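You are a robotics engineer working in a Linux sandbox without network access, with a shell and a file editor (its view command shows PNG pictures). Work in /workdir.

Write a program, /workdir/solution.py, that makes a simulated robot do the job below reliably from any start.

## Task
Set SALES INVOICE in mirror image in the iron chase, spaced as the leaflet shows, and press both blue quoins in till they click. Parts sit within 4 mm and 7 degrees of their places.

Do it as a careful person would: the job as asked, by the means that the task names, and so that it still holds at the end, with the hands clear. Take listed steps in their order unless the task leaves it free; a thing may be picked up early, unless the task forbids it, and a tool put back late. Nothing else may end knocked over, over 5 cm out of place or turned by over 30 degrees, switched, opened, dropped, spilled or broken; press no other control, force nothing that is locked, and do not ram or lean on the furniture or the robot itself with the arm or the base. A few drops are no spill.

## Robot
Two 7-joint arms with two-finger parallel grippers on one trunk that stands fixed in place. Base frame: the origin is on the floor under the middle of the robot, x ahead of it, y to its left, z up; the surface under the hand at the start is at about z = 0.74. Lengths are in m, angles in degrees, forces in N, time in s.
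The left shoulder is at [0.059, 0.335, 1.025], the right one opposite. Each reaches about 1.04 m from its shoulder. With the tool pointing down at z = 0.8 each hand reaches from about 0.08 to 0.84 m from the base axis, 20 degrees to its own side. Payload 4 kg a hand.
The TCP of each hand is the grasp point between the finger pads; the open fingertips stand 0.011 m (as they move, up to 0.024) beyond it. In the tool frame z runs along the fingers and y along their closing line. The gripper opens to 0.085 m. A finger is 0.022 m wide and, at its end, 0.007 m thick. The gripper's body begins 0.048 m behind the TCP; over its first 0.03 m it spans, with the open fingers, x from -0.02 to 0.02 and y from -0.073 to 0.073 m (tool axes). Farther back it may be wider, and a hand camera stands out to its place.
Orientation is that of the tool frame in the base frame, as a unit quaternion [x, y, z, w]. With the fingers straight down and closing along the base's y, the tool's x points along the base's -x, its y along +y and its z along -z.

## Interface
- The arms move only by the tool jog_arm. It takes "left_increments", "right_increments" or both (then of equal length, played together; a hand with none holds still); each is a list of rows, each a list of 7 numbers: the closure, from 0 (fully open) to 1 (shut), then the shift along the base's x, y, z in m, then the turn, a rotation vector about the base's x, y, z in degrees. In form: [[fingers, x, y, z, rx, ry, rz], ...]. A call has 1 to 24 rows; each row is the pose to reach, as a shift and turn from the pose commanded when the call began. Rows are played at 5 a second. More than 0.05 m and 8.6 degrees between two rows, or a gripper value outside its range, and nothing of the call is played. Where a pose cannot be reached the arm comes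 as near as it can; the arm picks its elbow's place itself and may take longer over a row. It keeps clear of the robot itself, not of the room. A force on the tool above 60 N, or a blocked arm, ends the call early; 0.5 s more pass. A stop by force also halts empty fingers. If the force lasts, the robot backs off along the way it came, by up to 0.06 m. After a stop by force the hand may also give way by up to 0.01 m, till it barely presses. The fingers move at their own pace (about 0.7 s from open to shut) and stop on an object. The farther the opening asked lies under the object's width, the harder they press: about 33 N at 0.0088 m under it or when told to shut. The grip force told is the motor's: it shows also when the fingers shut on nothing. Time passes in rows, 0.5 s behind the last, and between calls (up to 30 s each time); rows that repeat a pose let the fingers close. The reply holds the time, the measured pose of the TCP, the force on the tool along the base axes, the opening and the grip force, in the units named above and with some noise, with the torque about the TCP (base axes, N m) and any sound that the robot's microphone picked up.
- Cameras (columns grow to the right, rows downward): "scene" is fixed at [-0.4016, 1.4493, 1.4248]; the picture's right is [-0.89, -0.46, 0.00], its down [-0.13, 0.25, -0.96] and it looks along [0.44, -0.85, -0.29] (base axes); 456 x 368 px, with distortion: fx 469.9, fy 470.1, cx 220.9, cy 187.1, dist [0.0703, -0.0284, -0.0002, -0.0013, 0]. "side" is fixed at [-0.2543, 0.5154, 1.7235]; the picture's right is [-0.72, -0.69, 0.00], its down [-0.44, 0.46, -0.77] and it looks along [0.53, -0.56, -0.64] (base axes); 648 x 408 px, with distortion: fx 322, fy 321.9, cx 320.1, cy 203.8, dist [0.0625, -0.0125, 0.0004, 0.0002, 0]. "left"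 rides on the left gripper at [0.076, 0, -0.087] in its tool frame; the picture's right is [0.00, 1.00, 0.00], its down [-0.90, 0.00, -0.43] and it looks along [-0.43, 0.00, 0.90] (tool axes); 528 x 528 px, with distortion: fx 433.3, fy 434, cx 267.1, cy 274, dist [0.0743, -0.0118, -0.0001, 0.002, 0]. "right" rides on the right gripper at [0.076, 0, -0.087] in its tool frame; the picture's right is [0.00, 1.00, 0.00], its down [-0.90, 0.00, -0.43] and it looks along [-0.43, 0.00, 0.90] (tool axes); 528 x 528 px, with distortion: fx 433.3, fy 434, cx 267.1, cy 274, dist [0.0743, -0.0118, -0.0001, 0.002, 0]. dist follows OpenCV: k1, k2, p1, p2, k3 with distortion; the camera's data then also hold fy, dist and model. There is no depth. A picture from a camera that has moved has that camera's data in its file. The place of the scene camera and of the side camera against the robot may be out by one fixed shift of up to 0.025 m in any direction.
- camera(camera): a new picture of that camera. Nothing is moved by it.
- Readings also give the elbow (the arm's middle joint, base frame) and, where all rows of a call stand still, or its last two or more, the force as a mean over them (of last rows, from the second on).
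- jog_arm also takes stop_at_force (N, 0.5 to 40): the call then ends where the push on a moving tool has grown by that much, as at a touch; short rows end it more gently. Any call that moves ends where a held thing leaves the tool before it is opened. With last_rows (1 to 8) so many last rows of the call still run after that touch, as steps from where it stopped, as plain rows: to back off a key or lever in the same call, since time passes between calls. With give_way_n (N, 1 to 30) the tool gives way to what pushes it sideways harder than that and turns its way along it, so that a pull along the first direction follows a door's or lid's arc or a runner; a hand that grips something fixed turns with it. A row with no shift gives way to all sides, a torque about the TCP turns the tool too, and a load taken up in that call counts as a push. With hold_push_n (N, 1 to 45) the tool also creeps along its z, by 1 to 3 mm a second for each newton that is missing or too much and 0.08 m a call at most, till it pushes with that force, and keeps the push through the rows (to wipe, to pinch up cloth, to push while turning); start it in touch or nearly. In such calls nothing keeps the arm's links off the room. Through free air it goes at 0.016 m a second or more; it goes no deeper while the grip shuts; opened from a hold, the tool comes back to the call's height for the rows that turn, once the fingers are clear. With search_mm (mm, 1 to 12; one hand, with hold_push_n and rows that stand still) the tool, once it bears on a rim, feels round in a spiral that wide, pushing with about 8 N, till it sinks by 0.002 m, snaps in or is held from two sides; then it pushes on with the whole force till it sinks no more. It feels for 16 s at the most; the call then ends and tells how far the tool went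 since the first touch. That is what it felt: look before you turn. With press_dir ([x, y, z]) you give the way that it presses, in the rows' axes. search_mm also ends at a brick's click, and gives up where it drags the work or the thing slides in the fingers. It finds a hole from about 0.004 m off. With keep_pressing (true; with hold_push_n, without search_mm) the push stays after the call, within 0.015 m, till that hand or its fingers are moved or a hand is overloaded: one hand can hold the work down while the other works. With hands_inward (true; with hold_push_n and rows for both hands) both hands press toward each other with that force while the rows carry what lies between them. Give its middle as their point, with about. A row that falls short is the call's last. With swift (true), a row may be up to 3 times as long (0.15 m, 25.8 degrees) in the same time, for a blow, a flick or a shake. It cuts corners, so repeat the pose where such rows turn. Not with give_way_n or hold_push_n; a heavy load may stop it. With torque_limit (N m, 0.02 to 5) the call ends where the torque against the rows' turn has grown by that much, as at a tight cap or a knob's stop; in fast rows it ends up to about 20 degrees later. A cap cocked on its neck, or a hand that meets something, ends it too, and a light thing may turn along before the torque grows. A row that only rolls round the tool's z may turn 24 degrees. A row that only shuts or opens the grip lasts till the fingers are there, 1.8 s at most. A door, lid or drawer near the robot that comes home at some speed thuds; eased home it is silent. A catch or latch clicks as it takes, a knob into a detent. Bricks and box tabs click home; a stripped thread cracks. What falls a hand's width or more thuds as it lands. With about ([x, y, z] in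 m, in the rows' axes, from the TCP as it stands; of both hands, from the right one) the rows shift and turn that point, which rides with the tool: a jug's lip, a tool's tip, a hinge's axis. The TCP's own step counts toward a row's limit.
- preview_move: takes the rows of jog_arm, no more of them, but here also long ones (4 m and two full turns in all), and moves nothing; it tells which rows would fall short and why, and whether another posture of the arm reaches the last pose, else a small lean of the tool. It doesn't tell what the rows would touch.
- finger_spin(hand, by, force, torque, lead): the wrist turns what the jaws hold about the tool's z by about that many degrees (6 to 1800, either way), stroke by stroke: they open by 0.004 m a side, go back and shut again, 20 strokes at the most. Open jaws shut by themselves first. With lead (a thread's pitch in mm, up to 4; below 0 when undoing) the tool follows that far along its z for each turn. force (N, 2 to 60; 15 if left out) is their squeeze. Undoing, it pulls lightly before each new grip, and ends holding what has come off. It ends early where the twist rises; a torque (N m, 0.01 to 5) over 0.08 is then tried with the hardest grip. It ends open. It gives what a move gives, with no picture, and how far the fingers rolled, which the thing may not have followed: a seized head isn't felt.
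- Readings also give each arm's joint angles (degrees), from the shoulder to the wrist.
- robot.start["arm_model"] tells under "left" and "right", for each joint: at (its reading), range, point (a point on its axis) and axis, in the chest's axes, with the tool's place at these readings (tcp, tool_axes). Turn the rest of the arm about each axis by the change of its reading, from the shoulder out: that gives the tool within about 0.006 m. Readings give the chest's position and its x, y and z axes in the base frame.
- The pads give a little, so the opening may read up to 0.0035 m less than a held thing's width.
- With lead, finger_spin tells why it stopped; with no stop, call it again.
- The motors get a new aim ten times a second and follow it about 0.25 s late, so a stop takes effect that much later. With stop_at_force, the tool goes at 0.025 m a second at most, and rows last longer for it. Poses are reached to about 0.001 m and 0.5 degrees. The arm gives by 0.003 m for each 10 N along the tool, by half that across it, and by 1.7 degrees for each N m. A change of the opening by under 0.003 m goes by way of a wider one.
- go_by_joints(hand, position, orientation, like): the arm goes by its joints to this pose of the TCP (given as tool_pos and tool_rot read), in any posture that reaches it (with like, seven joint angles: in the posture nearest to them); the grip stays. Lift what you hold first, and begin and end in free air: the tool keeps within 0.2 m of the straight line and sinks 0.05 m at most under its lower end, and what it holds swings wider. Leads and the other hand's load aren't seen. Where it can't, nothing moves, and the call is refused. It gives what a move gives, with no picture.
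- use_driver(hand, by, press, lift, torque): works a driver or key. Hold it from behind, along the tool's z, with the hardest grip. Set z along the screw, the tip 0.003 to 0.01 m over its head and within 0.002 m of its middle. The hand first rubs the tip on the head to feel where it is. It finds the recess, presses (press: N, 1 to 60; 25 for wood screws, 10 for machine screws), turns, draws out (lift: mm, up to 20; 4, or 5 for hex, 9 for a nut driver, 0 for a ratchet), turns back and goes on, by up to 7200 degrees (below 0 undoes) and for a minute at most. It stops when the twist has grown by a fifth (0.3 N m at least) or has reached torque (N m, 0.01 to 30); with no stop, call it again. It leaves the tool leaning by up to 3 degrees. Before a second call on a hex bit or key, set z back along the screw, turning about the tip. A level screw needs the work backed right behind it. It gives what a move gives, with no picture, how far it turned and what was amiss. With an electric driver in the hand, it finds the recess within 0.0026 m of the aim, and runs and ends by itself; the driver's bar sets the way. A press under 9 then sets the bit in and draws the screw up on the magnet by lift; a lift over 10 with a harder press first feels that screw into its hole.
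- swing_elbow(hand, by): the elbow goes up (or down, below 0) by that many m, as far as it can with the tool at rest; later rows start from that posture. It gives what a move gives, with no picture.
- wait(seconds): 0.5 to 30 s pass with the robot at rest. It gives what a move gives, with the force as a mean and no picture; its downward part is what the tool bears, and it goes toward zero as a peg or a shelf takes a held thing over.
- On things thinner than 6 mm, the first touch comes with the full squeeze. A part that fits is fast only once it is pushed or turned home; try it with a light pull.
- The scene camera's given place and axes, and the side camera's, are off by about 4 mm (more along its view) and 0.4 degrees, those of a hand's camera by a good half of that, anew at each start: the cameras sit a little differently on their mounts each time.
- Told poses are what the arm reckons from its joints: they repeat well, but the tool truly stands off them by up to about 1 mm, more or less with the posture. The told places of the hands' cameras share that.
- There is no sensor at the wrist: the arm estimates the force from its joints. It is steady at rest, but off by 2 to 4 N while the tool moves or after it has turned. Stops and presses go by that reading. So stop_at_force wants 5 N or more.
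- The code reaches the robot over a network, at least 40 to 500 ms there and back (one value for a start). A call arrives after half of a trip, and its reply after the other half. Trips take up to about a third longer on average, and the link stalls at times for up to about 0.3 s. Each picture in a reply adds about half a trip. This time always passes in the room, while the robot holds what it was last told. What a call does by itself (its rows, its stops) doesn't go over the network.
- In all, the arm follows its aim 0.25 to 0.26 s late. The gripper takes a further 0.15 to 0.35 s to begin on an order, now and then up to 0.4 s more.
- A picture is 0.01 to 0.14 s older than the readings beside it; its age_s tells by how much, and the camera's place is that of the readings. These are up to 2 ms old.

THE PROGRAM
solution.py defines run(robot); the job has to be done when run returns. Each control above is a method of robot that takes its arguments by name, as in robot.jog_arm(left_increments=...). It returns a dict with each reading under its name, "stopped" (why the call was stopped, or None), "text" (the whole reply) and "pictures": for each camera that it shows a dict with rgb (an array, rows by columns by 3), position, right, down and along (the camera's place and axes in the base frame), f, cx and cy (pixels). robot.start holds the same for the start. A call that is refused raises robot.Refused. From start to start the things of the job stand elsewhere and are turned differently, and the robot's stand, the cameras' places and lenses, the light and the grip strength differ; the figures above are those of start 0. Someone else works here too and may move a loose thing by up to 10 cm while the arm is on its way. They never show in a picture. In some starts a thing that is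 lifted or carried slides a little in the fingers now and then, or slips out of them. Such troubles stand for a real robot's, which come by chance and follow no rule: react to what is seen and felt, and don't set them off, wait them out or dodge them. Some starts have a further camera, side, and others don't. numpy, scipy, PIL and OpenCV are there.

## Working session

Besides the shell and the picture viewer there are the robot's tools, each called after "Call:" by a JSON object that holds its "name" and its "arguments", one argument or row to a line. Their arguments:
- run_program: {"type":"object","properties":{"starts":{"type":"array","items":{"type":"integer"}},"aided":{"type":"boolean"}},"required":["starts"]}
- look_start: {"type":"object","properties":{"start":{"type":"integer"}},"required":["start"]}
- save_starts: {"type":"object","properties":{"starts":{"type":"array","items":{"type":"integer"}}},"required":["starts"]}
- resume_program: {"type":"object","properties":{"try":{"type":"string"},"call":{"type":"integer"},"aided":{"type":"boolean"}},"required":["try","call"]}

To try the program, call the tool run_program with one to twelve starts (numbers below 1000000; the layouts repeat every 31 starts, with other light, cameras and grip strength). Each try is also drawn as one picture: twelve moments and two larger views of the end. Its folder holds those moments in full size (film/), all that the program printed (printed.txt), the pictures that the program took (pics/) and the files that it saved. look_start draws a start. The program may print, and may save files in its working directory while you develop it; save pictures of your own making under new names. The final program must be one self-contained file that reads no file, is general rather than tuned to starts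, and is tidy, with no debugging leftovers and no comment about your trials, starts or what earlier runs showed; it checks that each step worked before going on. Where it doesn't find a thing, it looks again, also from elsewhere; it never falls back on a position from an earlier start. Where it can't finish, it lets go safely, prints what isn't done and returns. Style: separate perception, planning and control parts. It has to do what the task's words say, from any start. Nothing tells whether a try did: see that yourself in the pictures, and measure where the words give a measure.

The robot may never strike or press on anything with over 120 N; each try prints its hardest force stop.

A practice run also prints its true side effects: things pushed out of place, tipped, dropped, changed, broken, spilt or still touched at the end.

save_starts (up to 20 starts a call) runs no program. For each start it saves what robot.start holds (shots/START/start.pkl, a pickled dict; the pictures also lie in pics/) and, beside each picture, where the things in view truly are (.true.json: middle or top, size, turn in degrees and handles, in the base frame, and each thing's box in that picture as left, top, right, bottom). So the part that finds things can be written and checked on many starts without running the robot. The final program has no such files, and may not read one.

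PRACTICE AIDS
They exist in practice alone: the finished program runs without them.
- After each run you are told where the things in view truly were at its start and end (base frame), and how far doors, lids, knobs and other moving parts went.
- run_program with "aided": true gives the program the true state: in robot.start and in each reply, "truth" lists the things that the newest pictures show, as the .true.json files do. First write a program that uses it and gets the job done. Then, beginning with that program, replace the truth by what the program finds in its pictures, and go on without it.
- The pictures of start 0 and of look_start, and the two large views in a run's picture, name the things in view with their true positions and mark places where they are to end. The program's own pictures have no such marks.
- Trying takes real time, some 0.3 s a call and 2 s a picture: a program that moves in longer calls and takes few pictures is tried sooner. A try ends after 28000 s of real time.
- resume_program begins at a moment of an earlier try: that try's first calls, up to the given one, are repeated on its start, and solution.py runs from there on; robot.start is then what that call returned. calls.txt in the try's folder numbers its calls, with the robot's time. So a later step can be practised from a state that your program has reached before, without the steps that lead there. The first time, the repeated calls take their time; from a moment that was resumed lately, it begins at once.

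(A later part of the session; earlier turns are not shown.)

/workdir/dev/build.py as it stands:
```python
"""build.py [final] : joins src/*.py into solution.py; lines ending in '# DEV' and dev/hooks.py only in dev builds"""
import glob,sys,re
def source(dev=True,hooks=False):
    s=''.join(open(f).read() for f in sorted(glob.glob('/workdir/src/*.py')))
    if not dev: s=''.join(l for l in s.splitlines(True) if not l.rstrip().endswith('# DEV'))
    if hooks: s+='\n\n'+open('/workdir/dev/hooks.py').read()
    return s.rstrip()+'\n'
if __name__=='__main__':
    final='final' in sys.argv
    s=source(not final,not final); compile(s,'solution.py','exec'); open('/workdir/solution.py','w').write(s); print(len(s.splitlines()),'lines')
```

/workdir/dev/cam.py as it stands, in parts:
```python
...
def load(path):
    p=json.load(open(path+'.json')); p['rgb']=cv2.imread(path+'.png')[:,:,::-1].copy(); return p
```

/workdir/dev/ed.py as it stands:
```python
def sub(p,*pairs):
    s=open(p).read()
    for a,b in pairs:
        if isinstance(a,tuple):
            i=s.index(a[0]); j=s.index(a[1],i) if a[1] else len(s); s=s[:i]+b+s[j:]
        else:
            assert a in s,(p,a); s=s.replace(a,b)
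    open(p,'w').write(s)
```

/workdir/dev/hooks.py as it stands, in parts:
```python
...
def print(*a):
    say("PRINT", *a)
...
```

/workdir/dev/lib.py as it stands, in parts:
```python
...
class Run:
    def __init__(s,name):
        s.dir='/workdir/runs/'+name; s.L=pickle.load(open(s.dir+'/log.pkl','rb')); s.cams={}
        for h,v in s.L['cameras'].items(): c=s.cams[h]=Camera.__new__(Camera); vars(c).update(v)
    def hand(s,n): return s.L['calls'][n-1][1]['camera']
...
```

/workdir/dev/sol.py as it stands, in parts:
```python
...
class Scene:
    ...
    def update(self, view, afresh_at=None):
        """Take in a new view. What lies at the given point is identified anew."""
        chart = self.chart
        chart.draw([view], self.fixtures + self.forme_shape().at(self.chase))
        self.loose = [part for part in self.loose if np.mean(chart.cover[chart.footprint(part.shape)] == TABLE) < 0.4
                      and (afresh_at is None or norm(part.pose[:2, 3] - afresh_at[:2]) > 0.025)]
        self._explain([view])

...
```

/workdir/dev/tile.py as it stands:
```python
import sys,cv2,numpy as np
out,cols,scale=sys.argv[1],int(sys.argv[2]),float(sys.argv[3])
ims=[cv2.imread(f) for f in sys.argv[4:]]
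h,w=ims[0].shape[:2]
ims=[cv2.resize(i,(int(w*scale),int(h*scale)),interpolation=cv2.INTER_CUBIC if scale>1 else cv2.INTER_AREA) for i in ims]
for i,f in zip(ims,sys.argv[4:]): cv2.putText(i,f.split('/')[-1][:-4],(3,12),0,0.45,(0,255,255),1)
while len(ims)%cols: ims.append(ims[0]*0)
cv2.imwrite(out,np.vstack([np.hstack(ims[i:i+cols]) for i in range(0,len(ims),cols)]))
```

```bash
cd /workdir; ls runs/009_start0/o1[2-6]*; python dev/tile.py view/a.png 3 0.55 runs/009_start0/o1[2-5]*.jpg; cat dev/trace.py
```

```text
runs/009_start0/o126_held.jpg
runs/009_start0/o132_set.jpg
runs/009_start0/o139_held.jpg
runs/009_start0/o145_set.jpg
runs/009_start0/o153_held.jpg
runs/009_start0/o159_set.jpg
runs/009_start0/o166_held.jpg
import sys,pickle,numpy as np
L=pickle.load(open(f'/workdir/runs/{sys.argv[1]}/log.pkl','rb')); a,b=int(sys.argv[2]),int(sys.argv[3]); c=L['chase'][:3,3]
last=None
for n,(name,kw,r) in list(enumerate(L['calls'],1))[a-1:b]:
    h=[k.split('_')[0] for k in kw if 'increments' in k]
    T=[t for t in r.get('truth',[]) if -0.16<t['centre'][0]-c[0]<0.02 and -0.21<t['centre'][1]-c[1]<0.02]
    T.sort(key=lambda t:(-round(t['centre'][0]*60),-t['centre'][1]))
    s=[f"{t['name'].split()[1][:3]}({t['centre'][0]*1e3:.0f},{t['centre'][1]*1e3:.0f},{t['centre'][2]*1e3-752:.0f},y{t['yaw']:.0f},t{t['tilt']})" for t in T]
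    print(n,name[:3],*( [np.round(np.array(r[h[0]+'_tool_pos'])*1e3,1),r[h[0]+'_ft_force'],round(r[h[0]+'_opening']*1e3,1)] if h else []),*[x for x in s if not last or x not in last]); last=s
```

View /workdir/view/a.png

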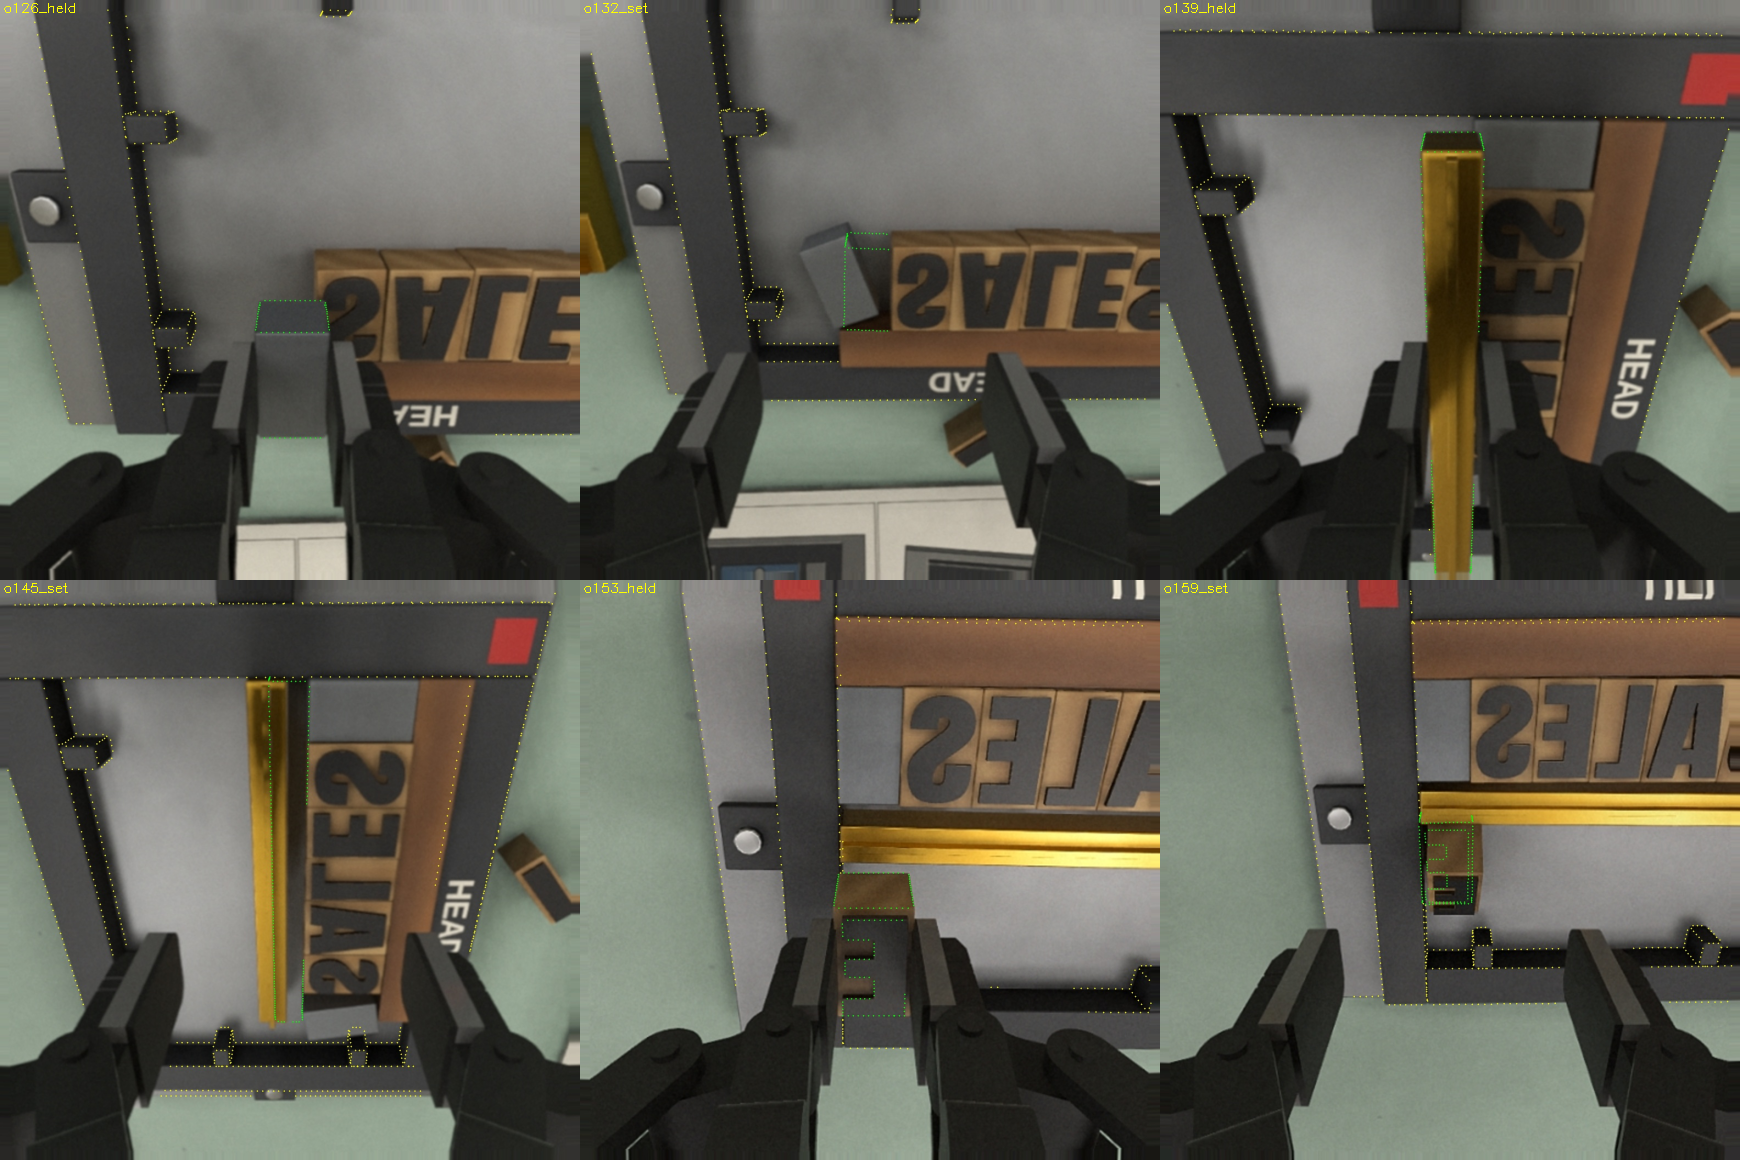

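```bash
cd /workdir; python dev/trace.py 009_start0 125 146 | cut -c1-260; echo; grep -h -A7 "== 7" runs/009_start{1,2}/log.txt | cut -c1-150; grep -h -A16 "== 4" runs/009_start12/log.txt | cut -c1-150
```

```text
125 jog [ 681.8 -124.4  825.2] [1.9, -4.8, -0.5] 18.7 spa(707,-62,9,y-90,t0) spa(681,4,9,y90,t0) s(682,-17,12,y-90,t0) e(681,-38,12,y-90,t0) l(680,-57,12,y-90,t0) a(680,-80,12,y-90,t0) s(680,-105,12,y-89,t0) spa(683,-124,47,y90,t1)
126 cam spa(683,-124,48,y90,t1)
127 jog [ 677.2 -129.5  799.8] [0.9, 0.8, 0.8] 18.7 spa(678,-129,22,y90,t0)
128 jog [ 681.  -124.4  800. ] [-3.8, -3.1, -1.1] 18.7 spa(707,-62,10,y-90,t0) a(681,-80,12,y-90,t0) s(681,-104,12,y-90,t1) spa(682,-124,22,y90,t1)
129 jog [ 681.9 -123.3  800.4] [-0.7, -0.6, -1.0] 21.3 spa(707,-62,9,y-90,t0) s(680,-104,12,y-90,t0) spa(679,-135,9,y110,t0)
130 jog [ 682.  -123.5  812.1] [-0.1, -0.2, -2.4] 21.3
131 jog [ 681.9 -123.   847.4] [-0.8, -0.7, -2.2] 60.3
132 cam
133 jog [ 599.2 -239.7  825.1] [-0.4, -0.7, -0.5] 60.3
134 cam
135 jog [ 588.4 -240.5  775.5] [0.5, 0.5, 0.9] 24.4
136 jog [ 589.1 -240.4  775.5] [-0.5, 0.0, 0.4] 12.7
137 jog [ 588.6 -241.   825.3] [0.8, 0.9, -3.9] 12.7
138 jog [658.2 -45.6 825.1] [-2.8, 2.3, -4.7] 12.7
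139 cam
140 jog [653.3 -49.  800.4] [1.4, 0.2, -2.6] 12.7
141 jog [657.4 -47.3 800.3] [-5.0, -0.7, -1.3] 12.7 spa(681,3,9,y90,t0) l(681,-57,12,y-90,t0) s(680,-105,12,y-90,t0) spa(681,-136,9,y103,t0)
142 jog [660.5 -48.  801.6] [-0.6, 0.6, 0.5] 15.1 spa(682,3,9,y90,t0) e(682,-38,12,y-90,t0) s(681,-105,12,y-91,t0) spa(682,-137,9,y100,t0)
143 jog [658.7 -47.1 812.7] [0.4, -2.2, 0.2] 15.1
144 jog [659.5 -47.1 847.9] [-0.9, 0.6, -0.3] 60.1
145 cam
146 jog [ 459.5 -495.2  899.4] [-0.9, 1.1, 0.8] 60.1

== 7 lead spacer right final=True at [ 552.2 -282.3  749.3] yaw 18.0 head -72 lean [ 0. -0.  0.] w 18.7 cost 0.0 call 123 t 249.7
   grip 18.9 d 0.2 err [ 0.2 -0.5 -0.1 -0.2  0.4 -0.3] F [-1.4  0.6  1.4]
   held [-0.5 -0.1 -0.5 -0.  -1.4 -0. ] 0.89
   chase [-0.8  1.  -0.1  0.   0.  -0.3] 1
   ! 129 jog_arm stopped in row 6 (right hand): the force on the tool changed by as much as was asked; the commanded pose now lies on the row's line, 
   lowered False err [0.3 0.1 8.4] F [ 0.   0.3 -2. ] h 14.0 o 18.9 [ 17  58  -4  56   4  65 -20]
   home True err [-0.  -1.1  8.2] F [-3.3 -3.  10.7] h 14.0 o 18.9 
   set [1.7 0.4 0.  0.  0.  3.2] 0.42 0.99
--
== 7 lead spacer right final=True at [ 493.8 -171.1  749.3] yaw 32.9 head -57 lean [ 0. -0.  0.] w 18.7 cost 0.0 call 129 t 257.4
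   grip 18.7 d 0.0 err [-0.3 -0.3 -0.  -0.   0.2 -0.2] F [-2.3 -0.1  1.8]
   held [ 0.1  0.1  0.6 -0.  -0.3  0. ] 0.98
   chase [ 0.1  0.8  0.1  0.   0.  -0.5] 1
   ! 135 jog_arm stopped in row 6 (right hand): the force on the tool changed by as much as was asked; the commanded pose now lies on the row's line, 
   lowered False err [ 1.  -0.5  8.3] F [ 1.3  1.3 -0.1] h 12.8 o 18.7 [  6  56  -6  62   5  62 -12]
   ! 136 jog_arm stopped in row 6 (right hand): the force on the tool changed by as much as was asked; the commanded pose now lies on the row's line, 
   home False err [-1.8 -2.8  8.2] F [ 0.9 -1.8  1. ] h 12.8 o 18.7 
== 4 letter L left final=False at [877.3 228.6 751.6] yaw 46.0 head 136 lean [-17. -18.   0.] w 18.4 cost 3.8 call 83 t 186.2
   grip 18.4 d 0.0 err [0.3 0.1 0.2 0.  0.  0. ] F [ 1.5 -1.1  3.1]
   held [-0.4  0.  -0.2 -0.  -0.6 -0. ] 0.85
== 4 letter L right final=True at [460.2  -2.  751.6] yaw -90.0 head 0 lean [ 0. -5.  0.] w 18.4 cost 0.4 call 94 t 216.1
   grip 18.4 d 0.0 err [-0.6 -0.5 -0.6  0.1 -0.3 -0.1] F [-0.1  0.7  2.8]
   held [ 0.5 -0.1 -1.  -0.  -0.4  0. ] 0.81
   chase [-0.3 -0.1 -0.6  0.   0.   0. ] 1
   ! 100 jog_arm stopped in row 5 (right hand): the force on the tool changed by as much as was asked; the commanded pose now lies on the row's line, 
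   lowered False err [-0.3 -0.8 13.3] F [ 0.2 -0.4  2.8] h 12.5 o 18.4 [ 14  72 -40  33  41  78 145]
   ! 101 jog_arm stopped in row 8 (right hand): the force on the tool changed by as much as was asked; the commanded pose now lies on the row's line, 
   home False err [ 0.1 -0.3 13.2] F [ 0.4 -0.4 -0.7] h 12.5 o 18.4 
   set [-0.9 -1.   0.   0.   0.  -0.5] 0.36 0.52
== 5 letter A left final=True at [630.3 317.1 751.6] yaw 128.0 head 38 lean [-12.  16.   0.] w 26.8 cost 2.5 call 108 t 246.0
   grip 26.8 d 0.0 err [-0.2  0.4 -0.8 -0.1 -0.2 -0. ] F [-1.2  1.8  0.6]
   held [ 0.2  0.   0.1  0.  -0.1 -0. ] 0.89
   chase [-0.5  0.4  0.2  0.   0.  -0.1] 1
   ! 114 jog_arm stopped in row 6 (left hand): the force on the tool changed by as much as was asked; the commanded pose now lies on the row's line, a
   lowered False err [-0.6 -1.3  6.2] F [-1.6  0.3  1.8] h 13.5 o 26.8 [ 44  69  26  38 -14  59 -32]
   home True err [-1.2 -2.3  5.7] F [-3.  -0.4  6. ] h 13.5 o 26.8 
   set [-0.6  0.2  0.   0.   0.  -0.1] 0.53 0.8
```

```bash
cd /workdir; python dev/trace.py 009_start1 115 131 | cut -c1-260; echo;  python dev/trace.py 009_start2 121 137 | cut -c1-260; echo; python dev/trace.py 009_start12 70 102 | cut -c1-260; grep -h -B1 "== 7" runs/009_start{1,2}/log.txt | cut -c1-100;  grep -h -B1 "== 4" runs/009_start12/log.txt | cut -c1-100
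```

```text
115 cam spa(707,-62,9,y-90,t0) spa(682,4,9,y90,t0) s(680,-17,12,y-90,t0) e(681,-38,12,y-90,t0) l(680,-57,12,y-90,t0) a(681,-83,12,y-90,t0) s(682,-104,49,y-90,t1)
116 jog [ 678.7 -110.6  799. ] [-0.3, -1.1, -1.0] 22.1 s(678,-110,22,y-90,t1)
117 jog [ 682.3 -104.4  800.5] [-0.8, -2.4, 0.7] 22.1 spa(707,-62,10,y-90,t0) a(681,-80,12,y-90,t0) s(682,-104,23,y-90,t1)
118 jog [ 683.3 -103.6  800.8] [1.9, 0.3, 1.7] 25.0 spa(707,-62,9,y-90,t0) s(680,-112,12,y-88,t0)
119 jog [ 683.7 -103.5  812.6] [2.5, -0.3, 1.2] 25.0
120 jog [ 683.4 -102.9  848. ] [3.1, -1.2, 1.0] 60.2
121 cam
122 jog [ 555.5 -283.6  825. ] [2.5, -0.3, -0.8] 60.2
123 cam
124 jog [ 552.1 -281.8  774.4] [-2.0, -1.1, 0.2] 30.7
125 jog [ 552.2 -281.9  774.8] [-1.4, 0.6, 1.4] 18.9
126 jog [ 552.6 -282.2  824.8] [-3.4, -0.5, -1.5] 18.9
127 jog [ 682.6 -124.3  825.3] [-2.6, 0.1, -0.6] 18.9 spa(682,-123,48,y90,t1)
128 cam spa(682,-123,47,y90,t1)
129 jog [ 678.4 -127.2  809.8] [0.0, 0.3, -2.0] 18.9 spa(678,-127,33,y90,t1)
130 jog [ 683.1 -124.4  809.6] [-3.3, -3.0, 10.7] 18.9 s(681,-111,12,y-88,t0) spa(683,-124,33,y90,t1)
131 jog [ 682.9 -124.4  809.5] [-0.8, -0.3, 0.8] 21.1 s(681,-105,12,y-88,t0) spa(680,-131,19,y146,t53)

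121 jog [ 672.1 -206.4  803.3] [-0.4, 0.6, 0.3] 22.1 spa(707,-161,9,y90,t0) spa(682,-96,9,y90,t0) s(681,-117,12,y-90,t0) e(680,-138,12,y-90,t0) l(679,-157,12,y-90,t0) a(681,-180,12,y-91,t0) s(677,-207,25,y-90,t1)
122 jog [ 676.6 -203.9  803.7] [-3.7, -0.2, -0.8] 22.1 spa(707,-161,10,y90,t0) a(681,-180,12,y-90,t0) s(682,-204,25,y-90,t0)
123 jog [ 677.7 -203.5  803.7] [-0.5, 0.4, -1.1] 24.7 spa(707,-161,9,y90,t0) s(679,-209,12,y-92,t0)
124 jog [ 677.5 -203.1  815.3] [-0.3, 1.0, -1.1] 24.7
125 jog [ 677.8 -203.5  851.2] [-0.7, 0.7, -2.7] 60.0
126 cam
127 jog [461.7 496.  900.5] [-0.5, -0.5, 0.4] 60.0
128 jog [ 494.1 -173.   825.3] [1.6, 2.2, -0.1] 60.0
129 cam
130 jog [ 493.1 -171.6  775.5] [-2.6, -0.2, 1.4] 31.2
131 jog [ 493.2 -171.7  775.8] [-2.3, -0.1, 1.8] 18.7
132 jog [ 493.6 -170.5  825.6] [-1.9, 0.8, -1.1] 18.7
133 jog [ 682.  -225.4  825.6] [-3.5, -1.4, -1.1] 18.7 spa(682,-224,47,y90,t1)
134 cam spa(681,-224,47,y90,t1)
135 jog [ 678.1 -229.7  809.2] [1.3, 1.3, -0.1] 18.7 s(680,-209,12,y-92,t1) spa(678,-228,31,y90,t0)
136 jog [ 681.3 -227.   809.1] [0.9, -1.8, 1.0] 18.7 s(681,-207,12,y-91,t1) spa(681,-226,31,y90,t1)
137 jog [ 681.  -227.4  808.6] [0.5, -1.6, 0.3] 21.1 s(681,-204,12,y-90,t0) spa(673,-231,9,y23,t90)

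70 jog [548.9  10.6 828. ] [0.3, 0.4, -0.1] 20.0 spa(757,-65,9,y-90,t0) spa(732,3,9,y90,t0) s(730,-18,12,y-89,t0)
71 jog [731.3 -38.3 827.9] [-1.0, 1.3, 2.6] 20.0 e(733,-38,50,y-91,t1)
72 cam e(733,-38,49,y-91,t1)
73 jog [727.6 -42.9 801. ] [-0.7, 0.9, 0.5] 20.0 e(729,-42,22,y-90,t1)
74 jog [730.8 -38.4 800.8] [-3.6, -3.8, -0.4] 20.0 spa(757,-65,10,y-90,t0) s(731,-17,12,y-90,t0) e(732,-38,22,y-91,t1)
75 jog [731.7 -37.5 801.5] [-1.3, -0.8, 0.0] 22.9 spa(757,-65,9,y-90,t0) s(730,-17,12,y-90,t0) e(730,-44,12,y-90,t0)
76 jog [731.3 -37.8 813.7] [-0.7, 1.3, -1.2] 22.9
77 jog [731.3 -37.2 848.4] [1.0, -0.1, -1.5] 59.6
78 cam
79 jog [ 460.6 -493.3  899. ] [0.8, -0.4, -1.2] 59.6
80 jog [831.3 231.  831.2] [-0.1, 1.4, 0.4] 59.6
81 cam
82 jog [875.2 234.1 827.3] [-2.4, 0.6, -0.5] 59.6
83 cam
84 jog [873.7 235.8 777. ] [2.1, -0.8, 2.7] 30.8
85 jog [873.8 235.9 777.5] [1.5, -1.1, 3.1] 18.4
86 jog [873.4 236.3 827.9] [0.8, -0.7, 1.4] 18.4
87 jog [4.731e+02 1.000e-01 8.271e+02] [-0.3, 2.2, 0.3] 18.4
88 cam
89 jog [4.735e+02 4.000e-01 7.789e+02] [-2.0, -0.3, 2.7] 18.4
90 jog [4.729e+02 4.000e-01 7.778e+02] [-1.9, 1.3, 2.4] 30.1
91 jog [4.731e+02 7.000e-01 8.287e+02] [-2.2, -1.3, 0.5] 30.1
92 jog [462.8 496.2 899.2] [1.7, -0.5, -1.4] 59.9
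93 jog [461.   -2.3 827.1] [-1.5, -0.2, 0.5] 59.6
94 cam
95 jog [ 4.628e+02 -2.000e-01  7.768e+02] [0.8, 0.3, 3.0] 30.8
96 jog [ 4.630e+02 -1.000e-01  7.773e+02] [-0.1, 0.7, 2.8] 18.4
97 jog [462.9   0.  827.5] [0.8, 0.8, -0.6] 18.4
98 jog [731.4 -56.4 825.8] [-0.2, 1.0, -0.6] 18.4 l(733,-56,48,y-90,t1)
99 cam spa(732,3,9,y90,t0) l(733,-56,49,y-90,t1)
100 jog [728.5 -60.6 812.5] [0.2, -0.4, 2.8] 18.4 l(730,-60,35,y-90,t1)
101 jog [733.  -56.1 812.4] [0.4, -0.4, -0.7] 18.4 e(732,-42,12,y-90,t0) l(735,-55,35,y-90,t0)
102 jog [733.  -56.5 812.6] [0.3, -1.9, -1.0] 21.2 spa(757,-62,9,y-90,t0) e(731,-38,12,y-91,t0) l(734,-54,33,y-87,t26)
   set [-1.5 -2.2  0.   0.   0.  -0.3] 0.46 0.32
== 7 lead spacer right final=True at [ 552.2 -282.3  749.3] yaw 18.0 head -72 lean [ 0. -0.  0.] w 1
--
   set [ 0.9 -0.4  0.   0.   0.  -1. ] 0.4 0.46
== 7 lead spacer right final=True at [ 493.8 -171.1  749.3] yaw 32.9 head -57 lean [ 0. -0.  0.] w 1
   set [-2.4 -2.2  0.   0.   0.  -4.9] 0.45 0.37
== 4 letter L left final=False at [877.3 228.6 751.6] yaw 46.0 head 136 lean [-17. -18.   0.] w 18.4
--
   held [-0.4  0.  -0.2 -0.  -0.6 -0. ] 0.85
== 4 letter L right final=True at [460.2  -2.  751.6] yaw -90.0 head 0 lean [ 0. -5.  0.] w 18.4 cos
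```

```bash
cd /workdir; for s in 2 12; do sed -n '/== 16/,$p' runs/009_start$s/log.txt | cut -c1-150; done; python dev/tile.py view/a.png 3 0.55 $(ls runs/009_start2/o*set.jpg | tail -3) $(ls runs/009_start12/o*set.jpg | tail -3)
```

```text
== 16 long spacing stick right final=True at [ 419.  -408.   749.3] yaw 54.0 head 144 lean [ 0. -0.  0.] w 16.7 cost 0.0 call 261 t 517.7
   grip 16.8 d 0.1 err [ 0.8  0.4 -0.6 -0.1 -0.1 -0.1] F [0.  0.4 0.4]
   held [-0.8  0.1 -0.5 -0.   0.2  0. ] 0.95
   chase [-0.1  0.2 -0.6  0.   0.  -0.2] 1
   ! 267 jog_arm stopped in row 6 (right hand): the force on the tool changed by as much as was asked; the commanded pose now lies on the row's line, 
   lowered False err [-0.6  0.1  9.2] F [-0.3 -1.6  0.9] h 13.8 o 16.8 [ 25  49  15  78 -14  55 -97]
   home True err [-2.  -0.   3.6] F [-6.7  1.3  6. ] h 13.8 o 16.8 
   set [-2.1 -4.7  0.   0.   0.  -1.1] 0.86 1.0
== 17 red side stick right final=True at [ 717.6 -638.7  749.3] yaw 69.1 head 159 lean [-2. -5.  0.] w 16.7 cost 0.4 call 274 t 542.8
   grip 16.8 d 0.1 err [ 0.2 -0.1 -0.5  0.1  0.  -0.2] F [0.2 0.5 1.1]
   held [ 0.4 -0.1 -1.5  0.  -0.2 -0. ] 0.98
   chase [ 0.1  1.  -0.   0.   0.  -0.3] 1
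   ! 281 jog_arm stopped in row 5 (right hand): the force on the tool changed by as much as was asked; the commanded pose now lies on the row's line, 
   lowered False err [-0.4 -0.4  8.4] F [0.7 1.7 2.7] h 14.8 o 16.8 [ -9  62 -40  60  36  74 153]
   home True err [ 1.6 -1.4  7.9] F [-3.3 -3.7 10.1] h 14.8 o 16.8 
   set [ 1.2  0.4  0.   0.   0.  -2.4] 0.54 1.0
== 18 long quoin right final=True at [ 618.3 -418.3  751.2] yaw 105.6 head -164 lean [ 0. -0.  0.] w 18.0 cost 0.0 call 288 t 573.9
   grip 18.0 d -0.0 err [ 0.1 -0.3 -0.4  0.  -0.2  0.1] F [0.  1.5 2. ]
   held [-0.8 -0.   1.3 -0.  -3.2  0. ] 0.97
   chase [ 0.4  0.6  0.2  0.   0.  -0.4] 1
   lowered True err [-0.4 -0.2 -0.5] F [ 0.6  2.  -0.7] h 6.5 o 18.0 [ 33  51  26  81 -21  55 -93]
   set [-0.2 -0.   0.   0.   0.  -0.3] 0.97 0.89
== 19 short quoin right final=True at [ 516.9 -241.1  751.2] yaw 41.0 head 131 lean [ 0. -0.  0.] w 18.0 cost 0.0 call 300 t 596.0
   grip 18.0 d -0.0 err [ 0.7 -0.5  0.  -0.2 -0.  -0. ] F [-1.  -1.4  0.2]
   held [-1.  -0.2 -1.8  0.  -3.2 -0. ] 0.94
   chase [-0.1 -0.7 -0.3  0.   0.  -0. ] 1
   ! 307 jog_arm stopped in row 5 (right hand): the force on the tool changed by as much as was asked; the commanded pose now lies on the row's line, 
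   lowered False err [ 0.4 -0.4 12.2] F [-0.5  0.5  0.7] h 9.8 o 18.0 [-12  62 -43  64  38  71 152]
   set [2.  2.4 0.  0.  0.  0.6] 0.84 1.0
   ! 315 jog_arm heard: snap | stopped in row 9 (right hand): the force on the tool changed by as much as was asked; the commanded pose now lies on th
   press [0.2 0.4 0.6] [-0.5  0.4  0.7]
   ! 322 jog_arm stopped in row 7 (right hand): the force on the tool changed by as much as was asked; the commanded pose now lies on the row's line, 
   press [-0.3  3.3  8.7] [-0.6  1.7  1.4]
== 16 long spacing stick right final=True at [ 450.2 -259.1  749.3] yaw 130.1 head -140 lean [ 0. -0.  0.] w 16.7 cost 0.0 call 259 t 596.5
   grip 17.3 d 0.6 err [-0.5 -0.  -1.1  0.1  0.   0.1] F [ 0.8 -1.1  1.1]
   held [ 2.7  0.  -1.9  0.  -0.4 -0. ] 0.99
   chase [ 0.1  0.3 -0.5  0.   0.  -0.1] 1
   lowered True err [-0.7 -0.8 -1.3] F [-0.6 -0.5 -1.1] h 15.2 o 16.7 [  25   60    2   53   -1   67 -114]
   home True err [-1.6 -2.3  0. ] F [-8.  -6.   1.7] h 15.2 o 16.7 
   set [-0.4 -2.   0.   0.   0.   0.1] 0.94 1.0
== 17 red side stick right final=True at [ 663.5 -478.5  749.3] yaw 90.3 head -180 lean [ 0. -0.  0.] w 16.7 cost 0.0 call 272 t 625.6
   grip 17.3 d 0.6 err [-0.1 -0.5 -0.5 -0.1 -0.3 -0.1] F [-0.6  1.   0.3]
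   held [ 0.2 -0.1 -1.7 -0.   0.9 -0. ] 1.0
   chase [-0.4 -1.   0.2  0.   0.   0.2] 1
   ! 278 jog_arm stopped in row 5 (right hand): the force on the tool changed by as much as was asked; the commanded pose now lies on the row's line, 
   lowered False err [ 0.5 -0.   7.8] F [-0.8  0.5 -0.3] h 15.0 o 16.7 [  0  70 -51  48  49  77 144]
   home True err [ 0.7 -2.5  6.6] F [ 0.5 -5.3 10.5] h 15.0 o 16.7 
   set [ 2.9 -0.2  0.   0.   0.  -0.1] 0.48 1.0
== 18 long quoin right final=True at [ 557.  -292.5  751.2] yaw 6.0 head -84 lean [ 0. -0.  0.] w 18.0 cost 0.0 call 285 t 655.7
   grip 18.0 d -0.0 err [-0.3 -0.5 -0.   0.   0.1 -0.2] F [ 1.  -0.4 -0.4]
   held [-0.9 -0.   0.8 -0.  -1.1  0. ] 1.0
   chase [-1.3 -0.7 -0.   0.   0.   0.1] 1
   lowered True err [ 0.4 -0.6 -0. ] F [ 2.8 -0.6 -0.7] h 6.8 o 18.0 [ 11  62 -33  59  31  66  49]
   set [ 0.1 -0.   0.   0.   0.   0.1] 0.97 0.89
== 19 short quoin right final=True at [ 481.9 -371.3  751.2] yaw 15.2 head -75 lean [ 0. -0.  0.] w 18.0 cost 0.0 call 297 t 679.0
   grip 18.0 d -0.0 err [ 0.3  0.2  0.1 -0.1  0.2  0.1] F [1.2 0.9 0.3]
   held [-1.7 -0.   0.9 -0.  -1.2  0. ] 1.0
   chase [-1.1  1.8  0.2  0.   0.  -0.1] 1
   ! 303 jog_arm stopped in row 6 (right hand): the force on the tool changed by as much as was asked; the commanded pose now lies on the row's line, 
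   lowered False err [ 1.  -1.  15.5] F [-0.2 -1.   1.5] h 6.8 o 18.0 [ 10  62 -11  48  10  70 -19]
   set [ 0.5 -0.9  0.   0.   0.  -0.3] 1.0 0.86
   ! 312 jog_arm heard: snap
   press [ 1.  -0.5  0.4] [-4.6 -0.5 11.3]
   ! 320 jog_arm stopped in row 9 (right hand): the force on the tool changed by as much as was asked; the commanded pose now lies on the row's line, 
   press [ 1.1 -0.3  6.4] [ 0.2 -1.8  2. ]
```

View /workdir/view/a.png

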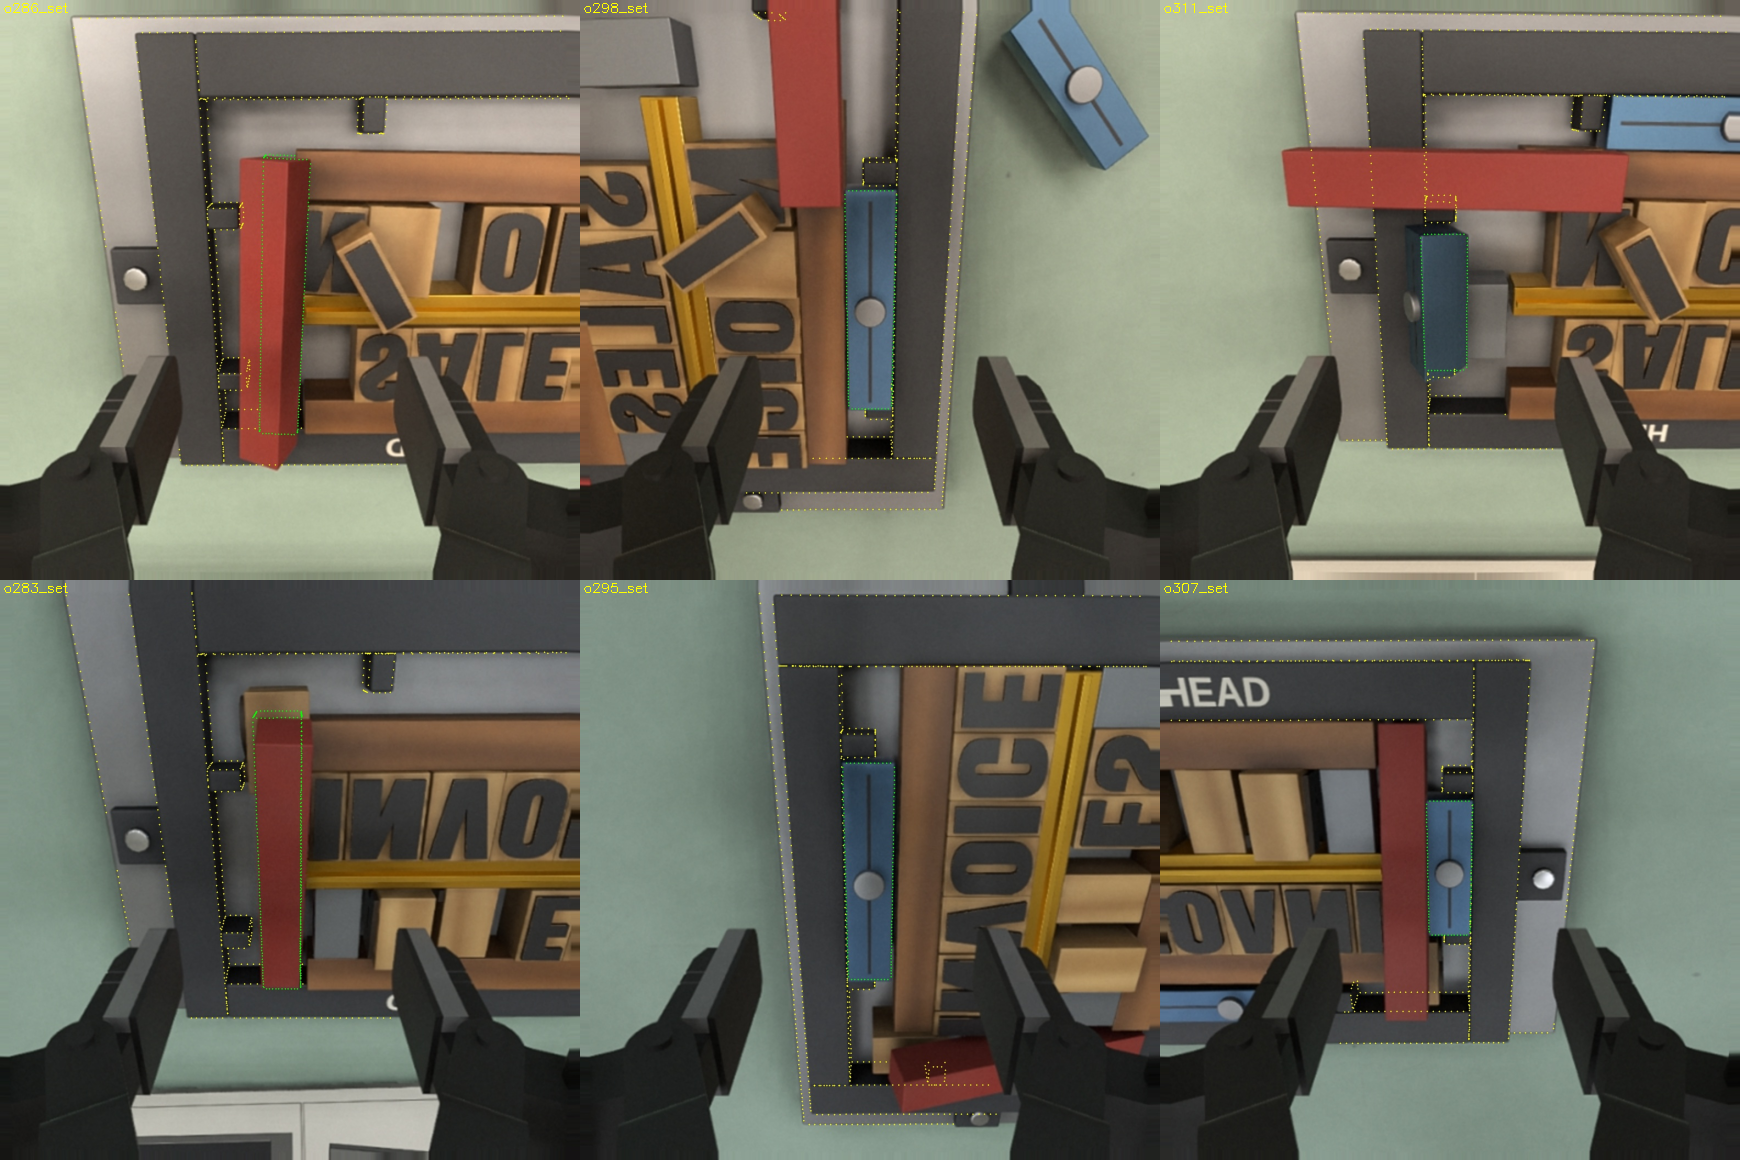

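```bash
cd /workdir; python - <<'E'
import sys; sys.path.insert(0,'dev')
from ed import sub
sub('dev/lib.py',("vars(c).update(v)","c.offset=np.zeros(3); vars(c).update(v)"))
E
cat dev/t8.py | head -40; timeout 500 python dev/t8.py 2>&1 | tail -20; python - <<'E'
import pickle
for r in ('008_start1','009_start1'):
    L=pickle.load(open(f'/workdir/runs/{r}/log.pkl','rb'))
    for n,(name,kw,rep) in enumerate(L['calls'],1):
        if rep.get('stopped') and 'left the tool' in rep['stopped']:
            h=[k.split('_')[0] for k in kw if 'increments' in k][0]
            print(r,n,rep['stopped'][:200],rep[h+'_opening'],L['calls'][n-2][2][h+'_opening'],rep[h+'_grip_force'],len(kw[h+'_increments']),[l for l in rep['text'].split('\n') if 'heard' in l], [k for k in rep if not k.startswith(('left','right'))])
E
```

```text
from lib import *
from scipy.optimize import least_squares
# bundle fit of the chase's dimensions
SL=leaflet_layout()
def model(g):
    W,D,t,h,ms,mh,th,a1,a2,b1,b2,lw,ld=g
    return Boxes.from_mm((-t,0,-D-t,t,0,h),(W,W+t,-D-t,t,0,h),(0,W,0,t,0,h),(0,W,-D-t,-D,0,h),*[(x,x+lw,-D,ld-D,0,h) for x in(a1,a2)],*[(W-ld,W,y-lw,y,0,h) for y in(b1,b2)],(-ms,W+ms,-D-mh,mh,-th,0))
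g=np.array([186.4,135.7,20,15,46,27,12,21.3,121.3,-19.6,-89.6,8,12])
E=model(g).edges(); cnt=np.maximum(3,(norm(E[:,1]-E[:,0],axis=1)/0.004).astype(int)); idx=np.repeat(np.arange(len(E)),cnt); sh=np.concatenate([np.arange(1,n+1)/(n+1) for n in cnt])[:,None]
def pts(g): E=model(g).edges()[idx]; return E[:,0]+sh*(E[:,1]-E[:,0])
dP=np.stack([(pts(g+d*.01)-pts(g))*100 for d in np.eye(len(g))],-1)
o=Outline.__new__(Outline); o.tangents=unit(E[idx,1]-E[idx,0])
V=[]
for name in sys.argv[1:]:
    r=Run(name)
    for e in r.L['events']:
        if e[0]=='set' and e[3]<5: V.append([r.view(e[1]),e[2],joined(s.kind.bounds.at(s.pose) for s in SL[:e[3]+1]).grown(2*MM)])
    for n in [k for k,c in enumerate(r.L['calls'],1) if c[0]=='camera'][:12]:
        v=r.view(n)
        if v.shows(transform(r.L['chase'],CHASE_OUTLINE.points),Boxes()).mean()>0.6: V.append([v,fit_edges([v],CHASE_OUTLINE,r.L['chase'],(5,5,5,0,0,1),CHASE_SHAPE)[0],Boxes()])
print(len(V)); off=np.arange(-2,2.01,0.1)
for it in range(6):
    o.points=pts(g); A=[];b=[];keep=[]
    for item in V:
        v,c,bl=item; B=(model(g)+bl+CHASE_CLAMPS).at(c); seen=v.shows(transform(c,o.points),B); P,J=v.edge_profiles(o,c,B,off,True)
        k=P.argmax(1); ok=(k>0)&(k<len(off)-1)&(P.max(1)>0.17); d=off[k][ok]; w=1/np.sqrt(1+(d/0.6)**2); J=J[ok]*w[:,None]; d=d*w
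        G=np.einsum('ni,nij->nj',J[:,:3],dP[seen][ok]); Ji=np.linalg.pinv(J); A.append(G-J@Ji@G); b.append(d-J@Ji@d); keep.append((Ji,G,d))
    A=np.vstack(A+[np.eye(len(g))*0.5,np.eye(len(g))[[4]]*1000]); b=np.concatenate(b+[np.zeros(len(g)+1)]); A[-1]=np.eye(len(g))[0]*1000; b[-1]=(186-g[0])*1000
    dg=np.linalg.lstsq(A,b,rcond=None)[0]; g=g+dg
    for item,(Ji,G,d) in zip(V,keep): item[1]=twisted(item[1],Ji@(d-G@dg))
print(g.round(2),np.std(b).round(2))
H=np.array([(v.origin[2]-.752,transform(c,CHASE_MIDDLE)[2]-.752) for v,c,_ in V])/MM; print(H[H[:,0]<250].mean(0),H[H[:,0]>250].mean(0))
0
[186.  135.7  20.   15.   46.   27.   12.   21.3 121.3 -19.6 -89.6   8.   12. ] 0.0
Traceback (most recent call last):
  File "/workdir/dev/t8.py", line 32, in <module>
    H=np.array([(v.origin[2]-.752,transform(c,CHASE_MIDDLE)[2]-.752) for v,c,_ in V])/MM; print(H[H[:,0]<250].mean(0),H[H[:,0]>250].mean(0))
                                                                                                  ~^^^^^
IndexError: too many indices for array: array is 1-dimensional, but 2 were indexed
008_start1 38 stopped in row 1 (right hand): the held thing left the tool; the commanded pose is now the measured one 0.008 0.008 0.1 15 [] ['stopped', 'text', 'time_s', 'chest position', 'chest axes', 'stopped in row 1 (right hand)', 'truth']
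008_start1 207 stopped in row 10 (left hand): the held thing left the tool; the commanded pose is now the measured one 0.0 0.0131 26.7 13 [] ['stopped', 'text', 'time_s', 'chest position', 'chest axes', 'stopped in row 10 (left hand)', 'truth']
009_start1 227 stopped in row 7 (left hand): the held thing left the tool; the commanded pose is now the measured one 0.0163 0.0285 0.0 8 [] ['stopped', 'text', 'time_s', 'chest position', 'chest axes', 'stopped in row 7 (left hand)', 'truth']
```

```bash
cd /workdir; timeout 550 python dev/t8.py 009_start0 009_start1 009_start2 009_start12 2>&1 | tail -5; python dev/trace.py 009_start1 225 229 | cut -c1-200; python - <<'E'
import pickle,numpy as np
for r,a,b,h in (('008_start1',36,39,'right'),('009_start1',225,228,'left')):
    L=pickle.load(open(f'/workdir/runs/{r}/log.pkl','rb'))
    for n in range(a,b):
        name,kw,rep=L['calls'][n-1]; print(n,rep['time_s'],rep[h+'_tool_pos'],rep[h+'_opening'],rep[h+'_grip_force'],np.round(kw[h+'_increments'][-1],3))
E
```

```text
23
[186.   135.71  19.72  14.19  45.48  26.72   1.4   21.73 121.22 -20.12 -89.56   7.61  11.93] 0.32
[184.50434599   1.07762459] [343.46267294   1.21104288]
225 jog [613.5 158.2 777.5] [-1.8, -1.1, -0.2] 28.5 spa(707,-62,9,y-90,t0) spa(682,4,9,y90,t0) s(682,-17,12,y-90,t0) e(682,-38,12,y-90,t0) l(682,-57,12,y-90,t0) a(682,-80,12,y-90,t0) s(682,-104,12,y-9
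226 jog [613.4 158.6 827.2] [0.1, 1.4, -1.0] 28.5
227 jog [629.8 -62.6 827.2] [-1.7, -0.4, -0.8] 16.3
228 jog [629.5 -61.8 887.1] [-1.8, -0.1, -3.2] 84.8
229 cam
36 70.0 [0.5088, -0.3801, 0.7751] 0.0189 32.8 [0.913 0.    0.    0.    0.    0.    0.   ]
37 71.5 [0.5084, -0.3804, 0.8246] 0.008 0.1 [ 0.913  0.     0.     0.05  -0.     0.    -0.   ]
38 72.6 [0.5085, -0.3799, 0.8251] 0.008 0.1 [  0.913   0.171   0.383   0.      0.124   0.139 108.63 ]
225 465.4 [0.6135, 0.1582, 0.7775] 0.0285 32.4 [0.809 0.    0.    0.    0.    0.    0.   ]
226 466.9 [0.6134, 0.1586, 0.8272] 0.0285 33.2 [ 0.809  0.     0.     0.05  -0.    -0.     0.   ]
227 469.3 [0.6298, -0.0626, 0.8272] 0.0163 0.0 [ 8.0900e-01  2.0000e-02 -2.6600e-01 -0.0000e+00 -5.8000e-02 -3.1400e-01
  4.1907e+01]
```

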